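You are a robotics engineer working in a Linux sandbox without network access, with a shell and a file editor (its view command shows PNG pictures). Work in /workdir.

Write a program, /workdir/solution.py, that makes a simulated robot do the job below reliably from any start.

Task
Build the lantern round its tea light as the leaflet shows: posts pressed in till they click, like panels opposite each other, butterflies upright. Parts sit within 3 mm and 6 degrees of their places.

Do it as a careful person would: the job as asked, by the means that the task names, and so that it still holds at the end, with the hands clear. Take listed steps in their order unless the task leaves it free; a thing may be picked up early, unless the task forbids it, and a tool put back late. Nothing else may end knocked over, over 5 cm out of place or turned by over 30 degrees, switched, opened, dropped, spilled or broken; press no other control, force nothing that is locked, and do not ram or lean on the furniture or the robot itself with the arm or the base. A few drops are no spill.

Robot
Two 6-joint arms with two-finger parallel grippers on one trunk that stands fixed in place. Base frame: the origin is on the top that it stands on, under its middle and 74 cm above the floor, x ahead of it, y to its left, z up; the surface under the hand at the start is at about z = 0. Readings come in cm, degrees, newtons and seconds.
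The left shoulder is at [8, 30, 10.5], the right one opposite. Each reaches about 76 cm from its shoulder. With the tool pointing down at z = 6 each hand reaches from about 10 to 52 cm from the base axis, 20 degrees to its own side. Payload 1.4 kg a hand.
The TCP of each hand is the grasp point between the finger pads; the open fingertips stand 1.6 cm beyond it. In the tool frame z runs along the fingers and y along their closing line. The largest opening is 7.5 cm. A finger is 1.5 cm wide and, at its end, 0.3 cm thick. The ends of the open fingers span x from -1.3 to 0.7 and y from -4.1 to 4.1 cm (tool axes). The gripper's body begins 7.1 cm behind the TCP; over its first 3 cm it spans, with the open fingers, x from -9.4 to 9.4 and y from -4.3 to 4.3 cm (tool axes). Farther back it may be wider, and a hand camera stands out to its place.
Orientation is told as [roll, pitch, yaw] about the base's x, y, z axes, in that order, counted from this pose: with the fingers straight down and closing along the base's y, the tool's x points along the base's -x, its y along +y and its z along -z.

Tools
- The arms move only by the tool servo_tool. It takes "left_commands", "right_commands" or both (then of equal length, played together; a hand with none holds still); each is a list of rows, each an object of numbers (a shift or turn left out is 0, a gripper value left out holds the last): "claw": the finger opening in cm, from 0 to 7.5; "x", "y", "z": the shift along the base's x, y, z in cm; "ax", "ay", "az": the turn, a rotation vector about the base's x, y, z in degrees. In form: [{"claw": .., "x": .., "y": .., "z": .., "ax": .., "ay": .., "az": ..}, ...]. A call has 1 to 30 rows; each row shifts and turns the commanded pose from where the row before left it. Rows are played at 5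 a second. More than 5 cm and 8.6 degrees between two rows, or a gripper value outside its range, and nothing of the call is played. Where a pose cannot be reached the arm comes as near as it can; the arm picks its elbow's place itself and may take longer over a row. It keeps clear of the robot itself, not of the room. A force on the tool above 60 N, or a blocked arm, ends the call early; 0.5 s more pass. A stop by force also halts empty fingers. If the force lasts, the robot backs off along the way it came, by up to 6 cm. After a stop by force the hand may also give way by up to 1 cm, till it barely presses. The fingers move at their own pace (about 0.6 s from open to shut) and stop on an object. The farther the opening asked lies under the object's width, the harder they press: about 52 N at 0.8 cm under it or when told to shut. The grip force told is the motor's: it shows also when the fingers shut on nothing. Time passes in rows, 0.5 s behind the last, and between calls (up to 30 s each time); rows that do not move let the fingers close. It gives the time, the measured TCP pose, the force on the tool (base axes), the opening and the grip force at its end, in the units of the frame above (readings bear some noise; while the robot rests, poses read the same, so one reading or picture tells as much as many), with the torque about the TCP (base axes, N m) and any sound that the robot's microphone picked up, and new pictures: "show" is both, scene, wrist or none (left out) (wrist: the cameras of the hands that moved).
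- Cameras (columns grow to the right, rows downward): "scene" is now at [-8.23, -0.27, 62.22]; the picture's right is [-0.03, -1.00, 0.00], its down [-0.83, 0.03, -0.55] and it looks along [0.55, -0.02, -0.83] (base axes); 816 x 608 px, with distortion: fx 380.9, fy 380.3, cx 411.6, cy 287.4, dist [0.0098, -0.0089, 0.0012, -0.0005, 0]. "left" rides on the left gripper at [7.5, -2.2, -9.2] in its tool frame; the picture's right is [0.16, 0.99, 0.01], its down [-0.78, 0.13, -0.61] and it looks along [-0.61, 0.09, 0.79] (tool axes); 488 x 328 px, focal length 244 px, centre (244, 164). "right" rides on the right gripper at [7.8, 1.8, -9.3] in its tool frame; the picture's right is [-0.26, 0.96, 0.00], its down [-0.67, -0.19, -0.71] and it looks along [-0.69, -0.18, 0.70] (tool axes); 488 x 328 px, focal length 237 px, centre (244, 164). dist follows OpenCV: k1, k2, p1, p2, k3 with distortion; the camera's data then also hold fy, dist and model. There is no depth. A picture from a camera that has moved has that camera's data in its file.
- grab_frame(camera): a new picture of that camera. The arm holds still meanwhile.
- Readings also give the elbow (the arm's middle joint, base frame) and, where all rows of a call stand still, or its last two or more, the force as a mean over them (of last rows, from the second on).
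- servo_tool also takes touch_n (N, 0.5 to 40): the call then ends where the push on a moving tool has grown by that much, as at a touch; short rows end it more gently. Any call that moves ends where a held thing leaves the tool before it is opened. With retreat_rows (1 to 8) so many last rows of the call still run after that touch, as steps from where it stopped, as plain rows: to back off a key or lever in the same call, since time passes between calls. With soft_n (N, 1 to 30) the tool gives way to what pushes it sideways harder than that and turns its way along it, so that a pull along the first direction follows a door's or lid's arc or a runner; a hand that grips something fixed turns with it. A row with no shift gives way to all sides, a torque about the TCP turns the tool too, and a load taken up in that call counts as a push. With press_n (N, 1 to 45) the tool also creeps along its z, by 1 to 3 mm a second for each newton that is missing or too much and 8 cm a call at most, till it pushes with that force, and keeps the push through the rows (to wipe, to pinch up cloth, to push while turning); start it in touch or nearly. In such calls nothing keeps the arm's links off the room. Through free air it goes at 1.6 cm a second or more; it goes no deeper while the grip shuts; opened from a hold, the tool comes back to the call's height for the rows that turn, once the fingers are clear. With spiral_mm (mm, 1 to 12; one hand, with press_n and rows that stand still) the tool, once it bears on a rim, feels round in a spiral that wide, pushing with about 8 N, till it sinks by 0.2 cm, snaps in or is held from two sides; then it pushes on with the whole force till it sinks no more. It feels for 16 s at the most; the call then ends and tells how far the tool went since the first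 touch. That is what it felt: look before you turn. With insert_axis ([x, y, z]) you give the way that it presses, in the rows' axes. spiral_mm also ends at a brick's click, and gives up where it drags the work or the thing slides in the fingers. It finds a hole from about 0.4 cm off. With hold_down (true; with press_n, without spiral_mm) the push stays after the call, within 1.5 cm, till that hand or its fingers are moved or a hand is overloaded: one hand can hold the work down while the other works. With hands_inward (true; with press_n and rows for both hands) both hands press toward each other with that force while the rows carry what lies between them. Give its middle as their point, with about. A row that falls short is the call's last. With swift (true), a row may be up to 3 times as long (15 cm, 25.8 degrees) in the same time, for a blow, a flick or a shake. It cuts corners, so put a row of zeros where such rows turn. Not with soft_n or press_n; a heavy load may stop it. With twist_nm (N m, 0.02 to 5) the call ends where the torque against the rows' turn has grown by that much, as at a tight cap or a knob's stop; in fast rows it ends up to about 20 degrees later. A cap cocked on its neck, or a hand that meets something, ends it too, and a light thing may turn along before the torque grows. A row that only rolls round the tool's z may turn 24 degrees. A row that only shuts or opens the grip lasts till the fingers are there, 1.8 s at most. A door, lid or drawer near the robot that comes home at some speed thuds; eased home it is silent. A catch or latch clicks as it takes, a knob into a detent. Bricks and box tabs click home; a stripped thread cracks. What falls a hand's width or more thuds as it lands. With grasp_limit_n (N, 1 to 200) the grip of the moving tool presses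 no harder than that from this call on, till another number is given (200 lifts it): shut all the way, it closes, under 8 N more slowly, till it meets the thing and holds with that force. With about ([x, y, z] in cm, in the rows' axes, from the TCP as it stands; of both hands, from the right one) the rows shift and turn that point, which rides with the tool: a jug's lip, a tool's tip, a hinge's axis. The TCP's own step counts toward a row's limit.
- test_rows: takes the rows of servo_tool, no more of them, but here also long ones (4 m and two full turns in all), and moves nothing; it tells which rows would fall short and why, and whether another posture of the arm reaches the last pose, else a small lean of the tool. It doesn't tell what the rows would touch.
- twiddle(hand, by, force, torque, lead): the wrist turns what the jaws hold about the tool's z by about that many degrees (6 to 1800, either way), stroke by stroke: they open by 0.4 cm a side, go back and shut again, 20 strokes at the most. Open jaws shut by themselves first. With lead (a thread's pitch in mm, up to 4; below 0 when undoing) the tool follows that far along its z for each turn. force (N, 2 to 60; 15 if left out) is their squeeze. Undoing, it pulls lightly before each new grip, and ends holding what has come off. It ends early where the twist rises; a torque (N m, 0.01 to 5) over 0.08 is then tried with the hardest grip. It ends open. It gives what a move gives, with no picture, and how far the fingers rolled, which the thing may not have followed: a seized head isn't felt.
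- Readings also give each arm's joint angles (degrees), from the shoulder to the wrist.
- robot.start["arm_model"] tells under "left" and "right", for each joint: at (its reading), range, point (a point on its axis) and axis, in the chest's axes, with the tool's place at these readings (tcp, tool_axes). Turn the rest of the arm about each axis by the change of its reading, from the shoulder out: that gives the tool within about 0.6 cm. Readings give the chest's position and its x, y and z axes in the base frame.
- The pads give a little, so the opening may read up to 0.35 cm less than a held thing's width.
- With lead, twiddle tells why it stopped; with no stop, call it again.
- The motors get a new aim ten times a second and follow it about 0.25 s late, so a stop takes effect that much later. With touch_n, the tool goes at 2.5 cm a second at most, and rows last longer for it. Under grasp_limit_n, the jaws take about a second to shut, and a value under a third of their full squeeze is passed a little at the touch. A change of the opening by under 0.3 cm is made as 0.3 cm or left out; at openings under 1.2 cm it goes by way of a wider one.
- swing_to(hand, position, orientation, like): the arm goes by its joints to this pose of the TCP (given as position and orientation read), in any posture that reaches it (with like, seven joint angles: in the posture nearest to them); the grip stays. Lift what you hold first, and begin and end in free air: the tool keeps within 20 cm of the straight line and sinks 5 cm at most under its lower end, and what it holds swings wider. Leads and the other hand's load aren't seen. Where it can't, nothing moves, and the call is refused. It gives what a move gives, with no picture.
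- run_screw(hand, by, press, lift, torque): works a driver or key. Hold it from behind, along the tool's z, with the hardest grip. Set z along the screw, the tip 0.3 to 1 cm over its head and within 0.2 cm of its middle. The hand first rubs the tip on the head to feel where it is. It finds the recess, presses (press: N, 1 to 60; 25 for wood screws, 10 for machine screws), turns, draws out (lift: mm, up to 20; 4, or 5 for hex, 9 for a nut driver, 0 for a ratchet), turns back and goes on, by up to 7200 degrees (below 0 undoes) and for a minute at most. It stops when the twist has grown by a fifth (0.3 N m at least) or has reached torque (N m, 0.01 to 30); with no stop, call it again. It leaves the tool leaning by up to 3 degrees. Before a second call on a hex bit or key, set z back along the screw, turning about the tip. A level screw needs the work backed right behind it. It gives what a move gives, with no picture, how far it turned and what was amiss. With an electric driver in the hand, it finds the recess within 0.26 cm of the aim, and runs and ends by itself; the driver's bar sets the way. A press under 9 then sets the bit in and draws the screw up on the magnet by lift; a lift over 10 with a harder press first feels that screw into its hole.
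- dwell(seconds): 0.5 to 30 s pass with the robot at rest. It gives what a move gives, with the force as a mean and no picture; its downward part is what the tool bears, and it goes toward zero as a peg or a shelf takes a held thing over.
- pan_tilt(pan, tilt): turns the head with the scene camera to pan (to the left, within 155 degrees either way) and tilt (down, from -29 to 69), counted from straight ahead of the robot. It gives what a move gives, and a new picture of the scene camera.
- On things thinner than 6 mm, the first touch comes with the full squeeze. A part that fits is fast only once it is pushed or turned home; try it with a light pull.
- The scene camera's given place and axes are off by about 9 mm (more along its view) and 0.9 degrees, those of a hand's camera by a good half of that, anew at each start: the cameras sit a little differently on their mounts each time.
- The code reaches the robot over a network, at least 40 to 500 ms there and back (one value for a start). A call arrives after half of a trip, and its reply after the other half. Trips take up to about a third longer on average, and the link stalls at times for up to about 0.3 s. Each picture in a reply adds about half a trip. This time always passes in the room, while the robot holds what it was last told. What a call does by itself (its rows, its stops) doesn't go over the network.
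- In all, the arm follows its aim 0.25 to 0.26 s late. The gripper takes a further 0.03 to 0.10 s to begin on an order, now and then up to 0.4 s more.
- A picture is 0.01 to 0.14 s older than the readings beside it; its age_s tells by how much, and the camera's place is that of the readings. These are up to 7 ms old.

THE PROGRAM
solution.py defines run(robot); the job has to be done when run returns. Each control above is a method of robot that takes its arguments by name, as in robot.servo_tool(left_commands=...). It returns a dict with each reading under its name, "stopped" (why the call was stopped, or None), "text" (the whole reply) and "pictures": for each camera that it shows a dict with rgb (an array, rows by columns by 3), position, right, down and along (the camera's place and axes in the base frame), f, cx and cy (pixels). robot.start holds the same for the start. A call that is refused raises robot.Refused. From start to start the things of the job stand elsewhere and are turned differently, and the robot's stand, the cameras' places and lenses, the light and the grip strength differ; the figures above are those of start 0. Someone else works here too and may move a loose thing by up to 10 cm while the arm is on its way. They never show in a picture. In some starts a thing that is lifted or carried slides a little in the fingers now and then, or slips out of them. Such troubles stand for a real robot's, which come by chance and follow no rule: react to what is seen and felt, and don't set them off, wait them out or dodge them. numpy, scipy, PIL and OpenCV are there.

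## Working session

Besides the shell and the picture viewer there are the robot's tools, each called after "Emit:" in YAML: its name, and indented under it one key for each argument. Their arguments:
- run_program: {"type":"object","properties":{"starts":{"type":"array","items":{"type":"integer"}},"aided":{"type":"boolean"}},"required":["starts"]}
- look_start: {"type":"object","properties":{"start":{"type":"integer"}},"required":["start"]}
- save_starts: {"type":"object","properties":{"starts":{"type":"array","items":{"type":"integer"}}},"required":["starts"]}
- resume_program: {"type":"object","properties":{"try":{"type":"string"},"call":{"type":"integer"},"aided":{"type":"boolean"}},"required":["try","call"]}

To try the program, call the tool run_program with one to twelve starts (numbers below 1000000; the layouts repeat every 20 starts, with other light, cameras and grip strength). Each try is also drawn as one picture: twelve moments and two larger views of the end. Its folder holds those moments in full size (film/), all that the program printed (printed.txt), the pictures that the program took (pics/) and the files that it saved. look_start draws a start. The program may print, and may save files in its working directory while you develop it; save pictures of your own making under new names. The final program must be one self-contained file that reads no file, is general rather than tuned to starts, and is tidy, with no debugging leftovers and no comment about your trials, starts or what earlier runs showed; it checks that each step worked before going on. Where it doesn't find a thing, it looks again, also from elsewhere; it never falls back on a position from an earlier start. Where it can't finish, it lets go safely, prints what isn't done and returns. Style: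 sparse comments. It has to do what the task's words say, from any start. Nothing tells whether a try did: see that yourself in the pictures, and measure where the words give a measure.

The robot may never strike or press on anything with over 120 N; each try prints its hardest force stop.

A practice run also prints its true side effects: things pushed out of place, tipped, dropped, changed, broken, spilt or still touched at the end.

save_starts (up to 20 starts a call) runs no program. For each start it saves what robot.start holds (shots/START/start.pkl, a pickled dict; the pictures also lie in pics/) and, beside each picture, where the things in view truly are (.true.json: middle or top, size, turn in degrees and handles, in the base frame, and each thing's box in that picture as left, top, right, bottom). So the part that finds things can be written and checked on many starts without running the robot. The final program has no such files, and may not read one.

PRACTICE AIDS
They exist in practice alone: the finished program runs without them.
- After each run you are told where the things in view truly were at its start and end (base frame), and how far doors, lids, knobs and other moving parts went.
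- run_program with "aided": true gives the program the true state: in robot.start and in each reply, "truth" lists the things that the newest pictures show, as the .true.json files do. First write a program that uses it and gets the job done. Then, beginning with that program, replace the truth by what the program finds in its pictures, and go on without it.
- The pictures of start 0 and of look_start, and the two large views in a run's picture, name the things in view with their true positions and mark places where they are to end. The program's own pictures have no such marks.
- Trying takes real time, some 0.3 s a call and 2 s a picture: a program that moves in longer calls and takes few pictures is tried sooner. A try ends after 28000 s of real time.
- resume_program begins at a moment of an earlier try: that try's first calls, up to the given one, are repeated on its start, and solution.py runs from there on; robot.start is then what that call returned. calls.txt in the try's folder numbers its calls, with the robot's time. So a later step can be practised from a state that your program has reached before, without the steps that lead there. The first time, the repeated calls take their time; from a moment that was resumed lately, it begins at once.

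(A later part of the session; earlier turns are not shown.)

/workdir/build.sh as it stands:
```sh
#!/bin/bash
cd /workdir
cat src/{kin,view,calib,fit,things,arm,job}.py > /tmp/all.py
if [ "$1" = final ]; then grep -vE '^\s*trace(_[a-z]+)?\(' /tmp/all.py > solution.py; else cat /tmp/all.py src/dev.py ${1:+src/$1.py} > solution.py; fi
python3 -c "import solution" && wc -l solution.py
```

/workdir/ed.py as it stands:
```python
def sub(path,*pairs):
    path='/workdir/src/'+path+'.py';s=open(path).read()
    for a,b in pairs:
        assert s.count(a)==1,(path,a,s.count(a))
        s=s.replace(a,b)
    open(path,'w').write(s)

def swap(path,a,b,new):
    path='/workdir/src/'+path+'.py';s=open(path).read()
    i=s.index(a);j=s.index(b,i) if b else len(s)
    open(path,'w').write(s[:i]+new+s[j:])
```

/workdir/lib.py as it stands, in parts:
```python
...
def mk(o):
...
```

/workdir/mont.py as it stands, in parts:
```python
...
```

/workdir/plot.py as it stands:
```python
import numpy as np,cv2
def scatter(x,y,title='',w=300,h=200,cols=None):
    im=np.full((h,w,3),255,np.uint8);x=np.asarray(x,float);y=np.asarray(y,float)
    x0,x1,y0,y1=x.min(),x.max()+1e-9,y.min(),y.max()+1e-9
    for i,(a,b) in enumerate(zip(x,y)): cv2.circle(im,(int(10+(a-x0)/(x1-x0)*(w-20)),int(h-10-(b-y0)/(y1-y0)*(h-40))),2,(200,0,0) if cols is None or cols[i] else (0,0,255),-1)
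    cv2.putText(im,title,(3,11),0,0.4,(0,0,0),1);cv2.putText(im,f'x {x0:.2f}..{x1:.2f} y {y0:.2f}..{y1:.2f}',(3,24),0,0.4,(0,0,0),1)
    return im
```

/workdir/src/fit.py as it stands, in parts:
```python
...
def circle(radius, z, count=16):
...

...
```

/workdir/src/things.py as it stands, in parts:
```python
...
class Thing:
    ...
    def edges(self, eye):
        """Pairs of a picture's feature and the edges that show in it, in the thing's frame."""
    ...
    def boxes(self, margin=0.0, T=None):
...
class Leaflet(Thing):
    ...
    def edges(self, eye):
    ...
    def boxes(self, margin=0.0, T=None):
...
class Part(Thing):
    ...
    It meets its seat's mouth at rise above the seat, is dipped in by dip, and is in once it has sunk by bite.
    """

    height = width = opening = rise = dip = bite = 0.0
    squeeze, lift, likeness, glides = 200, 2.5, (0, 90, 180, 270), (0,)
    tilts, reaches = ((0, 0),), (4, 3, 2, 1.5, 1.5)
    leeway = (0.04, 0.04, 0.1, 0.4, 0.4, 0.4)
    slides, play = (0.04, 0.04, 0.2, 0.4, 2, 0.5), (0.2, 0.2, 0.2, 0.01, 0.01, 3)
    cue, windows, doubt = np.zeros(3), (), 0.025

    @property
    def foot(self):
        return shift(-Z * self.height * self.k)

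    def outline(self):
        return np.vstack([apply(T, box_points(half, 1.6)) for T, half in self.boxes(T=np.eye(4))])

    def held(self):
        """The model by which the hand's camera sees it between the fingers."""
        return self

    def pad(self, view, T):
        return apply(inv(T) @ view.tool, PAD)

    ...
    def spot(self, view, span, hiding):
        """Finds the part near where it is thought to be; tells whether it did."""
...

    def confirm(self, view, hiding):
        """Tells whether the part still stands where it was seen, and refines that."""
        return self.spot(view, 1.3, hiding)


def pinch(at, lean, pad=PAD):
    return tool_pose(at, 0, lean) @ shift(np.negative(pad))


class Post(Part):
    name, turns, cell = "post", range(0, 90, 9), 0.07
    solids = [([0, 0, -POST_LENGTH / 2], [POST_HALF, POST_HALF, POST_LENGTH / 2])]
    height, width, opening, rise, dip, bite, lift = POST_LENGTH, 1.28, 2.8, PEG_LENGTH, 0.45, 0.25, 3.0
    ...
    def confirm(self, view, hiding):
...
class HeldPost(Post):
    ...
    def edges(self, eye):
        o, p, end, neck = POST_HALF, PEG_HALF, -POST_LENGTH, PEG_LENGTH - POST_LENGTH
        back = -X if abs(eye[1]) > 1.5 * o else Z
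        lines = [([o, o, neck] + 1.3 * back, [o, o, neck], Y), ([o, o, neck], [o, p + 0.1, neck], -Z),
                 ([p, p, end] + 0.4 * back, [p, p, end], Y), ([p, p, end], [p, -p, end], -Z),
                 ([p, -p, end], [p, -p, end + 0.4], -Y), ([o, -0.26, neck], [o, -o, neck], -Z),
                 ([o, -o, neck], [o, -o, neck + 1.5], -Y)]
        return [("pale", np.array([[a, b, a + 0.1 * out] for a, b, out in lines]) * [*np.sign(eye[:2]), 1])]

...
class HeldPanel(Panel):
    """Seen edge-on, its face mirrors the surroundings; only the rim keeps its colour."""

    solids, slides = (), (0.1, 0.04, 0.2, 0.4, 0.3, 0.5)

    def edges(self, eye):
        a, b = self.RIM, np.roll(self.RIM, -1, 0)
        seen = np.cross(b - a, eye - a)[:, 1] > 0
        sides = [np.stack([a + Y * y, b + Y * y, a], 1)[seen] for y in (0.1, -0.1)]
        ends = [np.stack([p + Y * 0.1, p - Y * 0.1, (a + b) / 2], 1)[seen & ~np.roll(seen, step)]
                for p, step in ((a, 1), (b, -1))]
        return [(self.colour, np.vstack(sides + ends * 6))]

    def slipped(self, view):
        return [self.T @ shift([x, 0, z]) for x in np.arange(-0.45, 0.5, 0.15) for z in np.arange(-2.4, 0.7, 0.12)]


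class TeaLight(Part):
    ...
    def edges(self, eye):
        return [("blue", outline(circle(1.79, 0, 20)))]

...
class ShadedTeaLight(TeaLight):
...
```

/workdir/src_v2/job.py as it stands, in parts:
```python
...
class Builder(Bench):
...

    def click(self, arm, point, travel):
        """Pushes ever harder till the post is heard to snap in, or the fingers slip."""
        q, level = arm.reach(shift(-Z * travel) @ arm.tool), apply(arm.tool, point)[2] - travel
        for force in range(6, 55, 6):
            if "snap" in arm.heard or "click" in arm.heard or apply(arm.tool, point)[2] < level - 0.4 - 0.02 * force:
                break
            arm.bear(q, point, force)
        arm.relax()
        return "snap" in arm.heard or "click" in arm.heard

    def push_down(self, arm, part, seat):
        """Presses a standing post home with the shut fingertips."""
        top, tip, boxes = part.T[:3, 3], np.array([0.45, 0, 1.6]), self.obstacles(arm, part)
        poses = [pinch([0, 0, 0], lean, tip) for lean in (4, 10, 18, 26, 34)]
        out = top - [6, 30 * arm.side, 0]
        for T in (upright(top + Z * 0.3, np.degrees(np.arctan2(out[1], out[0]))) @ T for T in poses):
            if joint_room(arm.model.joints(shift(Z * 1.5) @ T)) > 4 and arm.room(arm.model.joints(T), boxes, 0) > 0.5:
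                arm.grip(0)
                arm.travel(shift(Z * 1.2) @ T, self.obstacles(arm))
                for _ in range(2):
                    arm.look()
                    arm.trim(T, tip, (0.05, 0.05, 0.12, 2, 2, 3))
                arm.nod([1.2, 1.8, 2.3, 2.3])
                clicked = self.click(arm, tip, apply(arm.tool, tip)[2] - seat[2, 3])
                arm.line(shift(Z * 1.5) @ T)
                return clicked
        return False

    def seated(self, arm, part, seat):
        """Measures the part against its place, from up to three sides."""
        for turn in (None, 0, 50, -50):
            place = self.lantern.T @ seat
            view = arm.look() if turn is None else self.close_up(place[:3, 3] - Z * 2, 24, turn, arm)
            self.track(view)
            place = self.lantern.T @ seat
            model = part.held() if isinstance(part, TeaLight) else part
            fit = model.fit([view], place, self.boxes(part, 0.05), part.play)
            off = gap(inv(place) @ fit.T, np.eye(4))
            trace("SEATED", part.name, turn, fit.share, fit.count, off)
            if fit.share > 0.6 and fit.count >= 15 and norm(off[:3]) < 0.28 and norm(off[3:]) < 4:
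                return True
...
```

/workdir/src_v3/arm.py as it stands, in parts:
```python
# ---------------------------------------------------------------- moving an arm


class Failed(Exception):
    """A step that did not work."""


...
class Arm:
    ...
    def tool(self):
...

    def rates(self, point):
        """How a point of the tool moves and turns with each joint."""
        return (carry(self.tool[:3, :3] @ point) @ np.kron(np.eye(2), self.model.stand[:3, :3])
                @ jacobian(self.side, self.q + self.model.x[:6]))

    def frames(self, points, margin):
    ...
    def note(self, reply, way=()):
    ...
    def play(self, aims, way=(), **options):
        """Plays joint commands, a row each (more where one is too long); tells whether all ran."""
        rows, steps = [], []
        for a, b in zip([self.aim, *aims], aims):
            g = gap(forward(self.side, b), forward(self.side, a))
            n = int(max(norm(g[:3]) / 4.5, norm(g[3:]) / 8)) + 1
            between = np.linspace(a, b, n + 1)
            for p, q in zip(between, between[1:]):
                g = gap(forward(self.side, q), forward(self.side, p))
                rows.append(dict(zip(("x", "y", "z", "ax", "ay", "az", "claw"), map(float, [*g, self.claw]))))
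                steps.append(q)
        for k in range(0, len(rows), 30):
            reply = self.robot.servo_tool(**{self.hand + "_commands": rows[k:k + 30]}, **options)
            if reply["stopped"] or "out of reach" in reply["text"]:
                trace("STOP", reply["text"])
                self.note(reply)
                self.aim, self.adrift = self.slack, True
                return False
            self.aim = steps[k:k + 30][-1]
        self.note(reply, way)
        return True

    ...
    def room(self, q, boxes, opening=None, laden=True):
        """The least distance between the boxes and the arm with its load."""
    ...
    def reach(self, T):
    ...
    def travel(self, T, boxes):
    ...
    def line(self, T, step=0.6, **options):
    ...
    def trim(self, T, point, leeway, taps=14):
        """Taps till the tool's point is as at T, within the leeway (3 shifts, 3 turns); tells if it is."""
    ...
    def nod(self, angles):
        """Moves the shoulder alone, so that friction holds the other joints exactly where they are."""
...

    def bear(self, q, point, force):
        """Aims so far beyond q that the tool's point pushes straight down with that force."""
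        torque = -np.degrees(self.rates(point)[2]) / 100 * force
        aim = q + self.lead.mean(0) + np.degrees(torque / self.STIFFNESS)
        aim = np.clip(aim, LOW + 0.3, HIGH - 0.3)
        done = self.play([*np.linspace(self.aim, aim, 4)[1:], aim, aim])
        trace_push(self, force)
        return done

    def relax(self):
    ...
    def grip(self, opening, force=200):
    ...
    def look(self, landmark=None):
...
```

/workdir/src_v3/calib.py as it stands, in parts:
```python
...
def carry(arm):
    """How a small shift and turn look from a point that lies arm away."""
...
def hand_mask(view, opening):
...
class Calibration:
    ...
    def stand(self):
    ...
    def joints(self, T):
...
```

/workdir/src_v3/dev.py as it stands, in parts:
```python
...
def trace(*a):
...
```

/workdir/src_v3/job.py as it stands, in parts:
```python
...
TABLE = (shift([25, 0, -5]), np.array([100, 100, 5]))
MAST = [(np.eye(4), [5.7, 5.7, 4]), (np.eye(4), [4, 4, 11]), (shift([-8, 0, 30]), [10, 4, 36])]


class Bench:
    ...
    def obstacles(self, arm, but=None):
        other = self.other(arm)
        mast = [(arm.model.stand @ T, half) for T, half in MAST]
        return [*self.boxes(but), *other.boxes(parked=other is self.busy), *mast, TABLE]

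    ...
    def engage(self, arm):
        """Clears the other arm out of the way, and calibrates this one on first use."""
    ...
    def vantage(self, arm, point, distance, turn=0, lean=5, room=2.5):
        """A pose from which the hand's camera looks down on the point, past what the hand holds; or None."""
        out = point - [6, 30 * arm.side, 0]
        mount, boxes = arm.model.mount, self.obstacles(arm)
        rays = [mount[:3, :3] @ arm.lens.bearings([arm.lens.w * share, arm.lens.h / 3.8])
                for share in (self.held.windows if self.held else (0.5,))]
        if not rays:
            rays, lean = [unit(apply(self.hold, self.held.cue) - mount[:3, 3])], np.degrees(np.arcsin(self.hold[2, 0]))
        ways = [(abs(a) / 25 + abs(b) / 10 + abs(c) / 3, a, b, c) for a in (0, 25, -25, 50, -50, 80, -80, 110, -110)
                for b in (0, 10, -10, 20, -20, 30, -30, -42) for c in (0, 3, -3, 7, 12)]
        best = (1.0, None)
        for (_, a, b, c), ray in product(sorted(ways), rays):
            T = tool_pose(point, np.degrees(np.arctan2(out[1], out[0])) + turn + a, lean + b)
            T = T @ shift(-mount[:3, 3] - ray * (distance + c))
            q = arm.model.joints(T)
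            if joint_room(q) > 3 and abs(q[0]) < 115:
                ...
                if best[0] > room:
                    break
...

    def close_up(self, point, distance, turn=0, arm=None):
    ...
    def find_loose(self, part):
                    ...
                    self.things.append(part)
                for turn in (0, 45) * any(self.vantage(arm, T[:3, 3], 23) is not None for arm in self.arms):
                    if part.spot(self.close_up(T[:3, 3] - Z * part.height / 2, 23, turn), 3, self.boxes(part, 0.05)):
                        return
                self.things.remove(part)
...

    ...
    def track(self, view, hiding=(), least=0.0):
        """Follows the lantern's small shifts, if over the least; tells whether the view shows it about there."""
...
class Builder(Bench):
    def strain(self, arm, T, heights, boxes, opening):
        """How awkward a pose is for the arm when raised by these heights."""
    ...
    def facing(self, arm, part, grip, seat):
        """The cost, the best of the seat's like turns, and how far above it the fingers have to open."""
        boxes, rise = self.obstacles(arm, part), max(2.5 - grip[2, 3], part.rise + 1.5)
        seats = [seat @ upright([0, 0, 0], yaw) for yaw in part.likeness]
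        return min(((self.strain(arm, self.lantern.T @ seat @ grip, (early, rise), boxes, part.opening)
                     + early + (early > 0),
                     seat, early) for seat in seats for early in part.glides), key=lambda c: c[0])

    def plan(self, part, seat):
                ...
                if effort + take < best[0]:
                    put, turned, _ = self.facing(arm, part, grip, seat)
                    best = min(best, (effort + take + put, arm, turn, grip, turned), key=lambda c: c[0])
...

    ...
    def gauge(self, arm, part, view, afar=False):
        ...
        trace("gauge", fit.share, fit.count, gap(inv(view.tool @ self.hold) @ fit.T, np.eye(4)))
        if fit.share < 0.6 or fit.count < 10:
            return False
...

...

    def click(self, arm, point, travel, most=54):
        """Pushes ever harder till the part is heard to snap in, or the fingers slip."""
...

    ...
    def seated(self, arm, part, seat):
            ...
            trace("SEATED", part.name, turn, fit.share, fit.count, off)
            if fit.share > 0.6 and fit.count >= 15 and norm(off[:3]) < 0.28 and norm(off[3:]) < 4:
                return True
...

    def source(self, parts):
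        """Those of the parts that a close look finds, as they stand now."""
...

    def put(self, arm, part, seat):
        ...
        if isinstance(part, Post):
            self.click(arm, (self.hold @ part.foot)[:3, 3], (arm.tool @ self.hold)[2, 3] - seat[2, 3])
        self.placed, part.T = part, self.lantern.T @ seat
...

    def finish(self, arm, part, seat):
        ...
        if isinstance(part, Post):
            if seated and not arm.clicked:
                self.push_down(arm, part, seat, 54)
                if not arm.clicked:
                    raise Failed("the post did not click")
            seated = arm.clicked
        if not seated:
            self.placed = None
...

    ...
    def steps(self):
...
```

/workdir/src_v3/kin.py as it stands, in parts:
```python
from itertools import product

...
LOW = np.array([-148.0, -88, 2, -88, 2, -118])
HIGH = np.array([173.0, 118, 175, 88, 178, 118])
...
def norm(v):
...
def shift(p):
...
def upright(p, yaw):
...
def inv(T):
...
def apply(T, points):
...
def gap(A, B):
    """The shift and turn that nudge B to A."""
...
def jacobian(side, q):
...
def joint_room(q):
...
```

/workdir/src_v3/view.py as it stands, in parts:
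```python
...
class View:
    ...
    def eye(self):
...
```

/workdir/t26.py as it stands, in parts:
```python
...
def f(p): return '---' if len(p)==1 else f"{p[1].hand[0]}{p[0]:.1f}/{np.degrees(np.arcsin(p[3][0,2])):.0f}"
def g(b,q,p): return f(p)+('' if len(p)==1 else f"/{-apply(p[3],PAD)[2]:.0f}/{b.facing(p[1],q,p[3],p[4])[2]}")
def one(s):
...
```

```bash
cd /workdir && cat > e1.py <<'E'
from ed import *
sub('kin',('from itertools import product','import re\nfrom itertools import product'))
sub('things',
('''    solids, slides = (), (0.1, 0.04, 0.2, 0.4, 0.3, 0.5)''','''    solids, slides, doubt = (), (0.1, 0.04, 0.2, 0.4, 0.3, 0.5), 0.04'''),
('''        return [(self.colour, np.vstack(sides + ends * 6))]''','''        return super().edges(eye) + [(self.colour, np.vstack(sides + ends * 6))]'''),
('''        return [("pale", np.array([[a, b, a + 0.1 * out] for a, b, out in lines]) * [*np.sign(eye[:2]), 1])]''',
'''        rounded = np.array([[a, b, a + 0.1 * out] for a, b, out in lines]) - X * 0.05
        return [("pale", rounded * [*np.sign(eye[:2]), 1])]'''),
('''    def held(self):
        return ShadedTeaLight(self.T, self.k)
''','''    def confirm(self, view, hiding):
        if not super().confirm(view, hiding):
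            return False
        # Two views tell its height better than its size in one does.
        fit = self.fit([self.sighting, view], None, hiding, scaling=0.02)
        trace("stereo", fit.share, fit.k, gap(fit.T, self.T))
        self.T = fit.T if fit.share > 0.7 else self.T
        return True

    def held(self):
        return ShadedTeaLight(self.T, self.k)
'''),
('''    cue, windows, doubt = np.zeros(3), (), 0.025
''','''    cue, windows, doubt, sighting, clicked = np.zeros(3), (), 0.025, None, False
'''))
sub('arm',
('''    def rates(self, point):
        """How a point of the tool moves and turns with each joint."""
        return (carry(self.tool[:3, :3] @ point) @ np.kron(np.eye(2), self.model.stand[:3, :3])
                @ jacobian(self.side, self.q + self.model.x[:6]))
''','''    def rates(self, point, q=None):
        """How a point of the tool moves and turns with each joint."""
        q = self.q if q is None else q
        return (carry(self.model.tool(q)[:3, :3] @ point) @ np.kron(np.eye(2), self.model.stand[:3, :3])
                @ jacobian(self.side, q + self.model.x[:6]))
'''),
('''            if reply["stopped"] or "out of reach" in reply["text"]:
                trace("STOP", reply["text"])
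                self.note(reply)
                self.aim, self.adrift = self.slack, True
''','''            short = re.search(r"out of reach.*?row (\\d+)", reply["text"])
            if reply["stopped"] or short:
                trace("STOP", reply["stopped"], short and reply["text"][short.start():][:170])
                self.note(reply)
                self.aim, self.adrift = self.q if reply["stopped"] else [self.aim, *steps[k:]][int(short[1]) - 1], True
'''),
('''    def bear(self, q, point, force):
        """Aims so far beyond q that the tool's point pushes straight down with that force."""
        torque = -np.degrees(self.rates(point)[2]) / 100 * force
        aim = q + self.lead.mean(0) + np.degrees(torque / self.STIFFNESS)
        aim = np.clip(aim, LOW + 0.3, HIGH - 0.3)
''','''    def beyond(self, q, point, force):
        """The command with which the tool's point, held up at q, pushes straight down with that force."""
        torque = -np.degrees(self.rates(point, q)[2]) / 100 * force
        return q + self.lead.mean(0) + np.degrees(torque / self.STIFFNESS)

    def hampered(self, T, point):
        """How far a hard push at T would take the command beyond what the robot allows."""
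        aim = self.beyond(self.model.joints(T), point, 48)
        return max(0, 0.5 - self.room(aim, self.mast, 1, False), -joint_room(aim) / 3)

    def bear(self, q, point, force):
        aim = np.clip(q - self.q + self.beyond(self.q, point, force), LOW + 0.3, HIGH - 0.3)
'''),
('''    @property
    def clicked(self):''','''    @property
    def mast(self):
        return [(self.model.stand @ shift(at), half) for at, half in MAST]

    @property
    def clicked(self):'''),
('''class Failed(Exception):''','''MAST = [([0, 0, 0], [5.7, 5.7, 4]), ([0, 0, 0], [4, 4, 11]), ([-8, 0, 30], [10, 4, 36])]


class Failed(Exception):'''),
('moving an arm\n\n\n','moving an arm\n\n'))
sub('job',
('''MAST = [(np.eye(4), [5.7, 5.7, 4]), (np.eye(4), [4, 4, 11]), (shift([-8, 0, 30]), [10, 4, 36])]
''',''),
('''        mast = [(arm.model.stand @ T, half) for T, half in MAST]
''',''),('*mast, TABLE]','*arm.mast, TABLE]'),
('''                    if part.spot(self.close_up(T[:3, 3] - Z * part.height / 2, 23, turn), 3, self.boxes(part, 0.05)):
''','''                    part.sighting = self.close_up(T[:3, 3] - Z * part.height / 2, 23, turn)
                    if part.spot(part.sighting, 3, self.boxes(part, 0.05)):
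'''),
('for turn in (0, 45) * any','for turn in (30, -30) * any'),
('''        seats = [seat @ upright([0, 0, 0], yaw) for yaw in part.likeness]
        return min(((self.strain(arm, self.lantern.T @ seat @ grip, (early, rise), boxes, part.opening)
                     + early + (early > 0),
                     seat, early) for seat in seats for early in part.glides), key=lambda c: c[0])
''','''        ways = []
        for yaw, early in product(part.likeness, part.glides):
            turned = seat @ upright([0, 0, 0], yaw)
            cost = self.strain(arm, self.lantern.T @ turned @ grip, (early, rise), boxes, part.opening)
            if cost < np.inf and isinstance(part, Post):
                cost += 2 * arm.hampered(self.lantern.T @ turned @ grip, (inv(grip) @ part.foot)[:3, 3])
            ways.append((cost + early + (early > 0), turned))
        return min(ways, key=lambda way: way[0])
'''),
('"""The cost, the best of the seat\'s like turns, and how far above it the fingers have to open."""','"""The best of the seat\'s like turns, with its cost."""'),
('put, turned, _ = self.facing','put, turned = self.facing'),
('if fit.share < 0.6 or fit.count < 10:','if fit.share < 0.55 or fit.count < 10:'),
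)
swap('job','    def click(self','    def source(','''    def click(self, arm, point, travel):
        """Pushes ever harder till the fingers slip or the part is heard to snap in; tells whether it was."""
        q, level = arm.reach(shift(-Z * travel) @ arm.tool), apply(arm.tool, point)[2] - travel
        for force in range(6, 55, 6):
            if arm.clicked or apply(arm.tool, point)[2] < level - 0.4 - 0.02 * force or not arm.bear(q, point, force):
                break
        arm.relax()
        return arm.clicked

    def push_down(self, part, seat):
        """Presses a standing part home with the shut fingertips; tells whether it clicked."""
        top, tip, ways = part.T[:3, 3], np.array([0.45, 0, 1.6]), []
        for arm, turn, lean in product(self.arms, (0, 40, -40), (4, 10, 18, 26, 34)):
            T = upright(top + Z * 0.3, arm.bearing(top) + turn) @ pinch([0, 0, 0], lean, tip)
            cost = self.strain(arm, T, (0, 1.5), self.obstacles(arm, part), 0)
            if cost < np.inf:
                ways.append((cost + 3 * arm.hampered(T, tip) + lean / 15 + abs(turn) / 80 + (arm is not self.busy), arm, T))
        if not ways:
            return False
        _, arm, T = min(ways, key=lambda way: way[0])
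        self.engage(arm)
        arm.grip(0)
        arm.travel(shift(Z * 1.2) @ T, self.obstacles(arm))
        for _ in range(2):
            arm.look()
            arm.trim(T, tip, (0.05, 0.05, 0.12, 2, 2, 3))
        arm.heard = ""
        arm.nod([1.2, 1.8, 2.3, 2.3])
        self.click(arm, tip, apply(arm.tool, tip)[2] - seat[2, 3])
        arm.line(shift(Z * 1.5) @ T)
        return arm.clicked

    def seated(self, arm, part, seat):
        """Measures the part against its place, from up to three sides."""
        views, needed = [], 1 + isinstance(part, TeaLight)
        model = part.held() if isinstance(part, TeaLight) else part
        for turn in (None, 40, -40, 0):
            views.append(arm.look() if turn is None else self.close_up(part.T[:3, 3] - Z * 2, 24, turn, arm))
            self.track(views[-1])
            place = self.lantern.T @ seat
            fit = model.fit(views[-needed:], place, self.boxes(part, 0.05), part.play)
            off = gap(inv(place) @ fit.T, np.eye(4))
            trace("SEATED", part.name, turn, fit.share, fit.count, off)
            if len(views) >= needed and fit.share > 0.6 and fit.count >= 15 and norm(off[:3]) < 0.3 and norm(off[3:]) < 5:
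                return True
        return False

''')
sub('job',('''            self.click(arm, (self.hold @ part.foot)''','''            part.clicked = self.click(arm, (self.hold @ part.foot)'''),
('''            if seated and not arm.clicked:
                self.push_down(arm, part, seat, 54)
                if not arm.clicked:
                    raise Failed("the post did not click")
            seated = arm.clicked
''','''            if seated and not part.clicked:
                part.clicked = self.push_down(part, seat)
                if not part.clicked:
                    raise Failed("the post did not click")
            seated = part.clicked
'''),
('''        out = point - [6, 30 * arm.side, 0]
        mount''','''        mount'''),('np.degrees(np.arctan2(out[1], out[0])) + turn + a','arm.bearing(point) + turn + a'))
sub('arm',('''    def rates(self''','''    def bearing(self, point):
        return np.degrees(np.arctan2(point[1] - 30 * self.side, point[0] - 6))

    def rates(self'''))
E
python3 e1.py && ./build.sh; cat > t37.py <<'E'
from lib import *
def mkv(o):
    v=mk(o);T,tool=v.T,v.tool;v.T,v.tool=o['mount'],np.eye(4);v.hand=hand_mask(v,o['open']);v.T,v.tool=T,tool;return v
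for r in sorted(glob.glob('runs/017_*')):
    L=pickle.load(open(r+'/log.pkl','rb'));I=[];S=[]
    for l in open(r+'/out.txt'):
        if l.startswith('view'): v=int(l.split()[1])
        if l.startswith('spot tea'): I.append(v)
        if l.startswith('SEATED tea'): S.append(v)
        if l.startswith('at ') and len(I)<9: I=I[-2:]+[0]*9
    a,b=L[I[0]],L[I[1]];t=[t for t in b['things'] if t[0]=='TeaLight'][0];m=TeaLight(t[2],t[3]);m.spot(mkv(b),1.3,[]);z1=m.T[2,3];m.T=t[2];m.sighting=mkv(a);m.confirm(mkv(b),[])
    z0=[x for o in L if o.get('truth') for x in o['truth'] if x['name'].endswith('base')][0]['foot_top_z'][0]
    o=f"{r[9:]} {t[2][2,3]:.2f} {z1:.2f} {m.T[2,3]:.2f} true {[x['foot_top_z'][1]-z0 for x in b['truth'] if 'light' in x['name']][0]:.1f}"
    for i,j in zip(S,S[1:5]):
        lan=[t for t in L[j+1]['things'] if t[0]=='Lantern'][0] if j+1<len(L) else lan;P=lan[2]@shift(Z*2.91*lan[3]);f=ShadedTeaLight(P,lan[3]).fit([mkv(L[i]),mkv(L[j])],P,[],TeaLight.play);o+=f' | {f.share:.2f} {gap(f.T,P)[:3]}'
    print(o)
E
python3 t37.py
```

```text
1891 solution.py
start0 2.50 2.36 2.34 true 2.5 | 0.64 [-0.18  0.16  0.13] | 0.73 [ 0.    0.11 -0.08]
start1 2.51 2.50 2.49 true 2.6 | 0.49 [ 0.06 -0.29 -0.14] | 0.87 [-0.05  0.1  -0.07]
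start13 2.43 2.43 2.57 true 2.6 | 0.73 [ 0.11 -0.11 -0.28] | 0.88 [-0.06  0.04 -0.23] | 0.74 [-0.08  0.02 -0.19]
start16 2.53 2.42 2.54 true 2.6 | 0.77 [-0.03  0.13 -0.04] | 0.91 [-0.05  0.03 -0.12] | 0.74 [0.04 0.02 0.01]
start2 2.56 2.41 2.43 true 2.5 | 0.79 [ 0.16 -0.21 -0.2 ] | 0.90 [ 0.   -0.14  0.14]
start4 2.53 2.41 2.54 true 2.6 | 0.88 [ 0.19  0.08 -0.28] | 0.83 [ 0.07 -0.1  -0.08]
start5 2.61 2.60 2.56 true 2.7 | 0.70 [-0.11 -0.1  -0.11] | 0.79 [ 0.11 -0.04 -0.12]
start8 2.56 2.59 2.66 true 2.7 | 0.71 [-0.13 -0.1  -0.06] | 0.83 [ 0.07 -0.08 -0.02]
```

```bash
cd /workdir && cat > e1.py <<'E'
from ed import *
sub('job',('''            off = gap(inv(place) @ fit.T, np.eye(4))
''','''            off = gap(inv(place) @ fit.T, np.eye(4))
            off[2] = max(off[2], 0)
'''),('norm(off[:3]) < 0.3 and','norm(off[:3]) < 0.28 and'))
s=open('src/things.py').read().replace('circle(1.79, 0, 20)','circle(1.79, -0.07, 20)');open('src/things.py','w').write(s)
E
python3 e1.py && ./build.sh && sed -i 's|/{b.facing(p\[1\],q,p\[3\],p\[4\])\[2\]}||' t26.py && time python3 t26.py 1 5 12 19
```

```text
1892 solution.py
 1 tea r1.7/3++ postsrrrr |r4.7/16/3 l2.8/22/3 |r4.6/16/3 l6.3/29/3 |r4.1/10/2 l2.7/22/3 |r4.2/10/2 l3.0/22/3 roof r0.8/10
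 5 tea r8.4/-31++ postsrrrr |r3.3/16/2 r3.8/22/2 |r3.4/16/2 r3.9/22/2 |r3.6/22/2 r3.8/22/2 |r3.6/16/2 r3.9/22/2 roof r0.6/10
12 tea r1.9/3++ postsrrrr |l2.8/22/3 l3.2/22/3 |r3.5/16/2 r4.1/22/3 |r3.4/16/2 r4.0/22/3 |l2.8/22/3 l3.2/22/3 roof r1.2/10
19 tea r2.0/3++ postsllll |l4.0/10/2 l4.4/10/2 |l3.5/10/2 l3.9/10/2 |r4.5/22/3 r7.0/29/3 |r4.6/22/3 l6.1/16/4 roof r1.1/10
real	0m30.383s
user	0m58.804s
sys	0m0.124s
```

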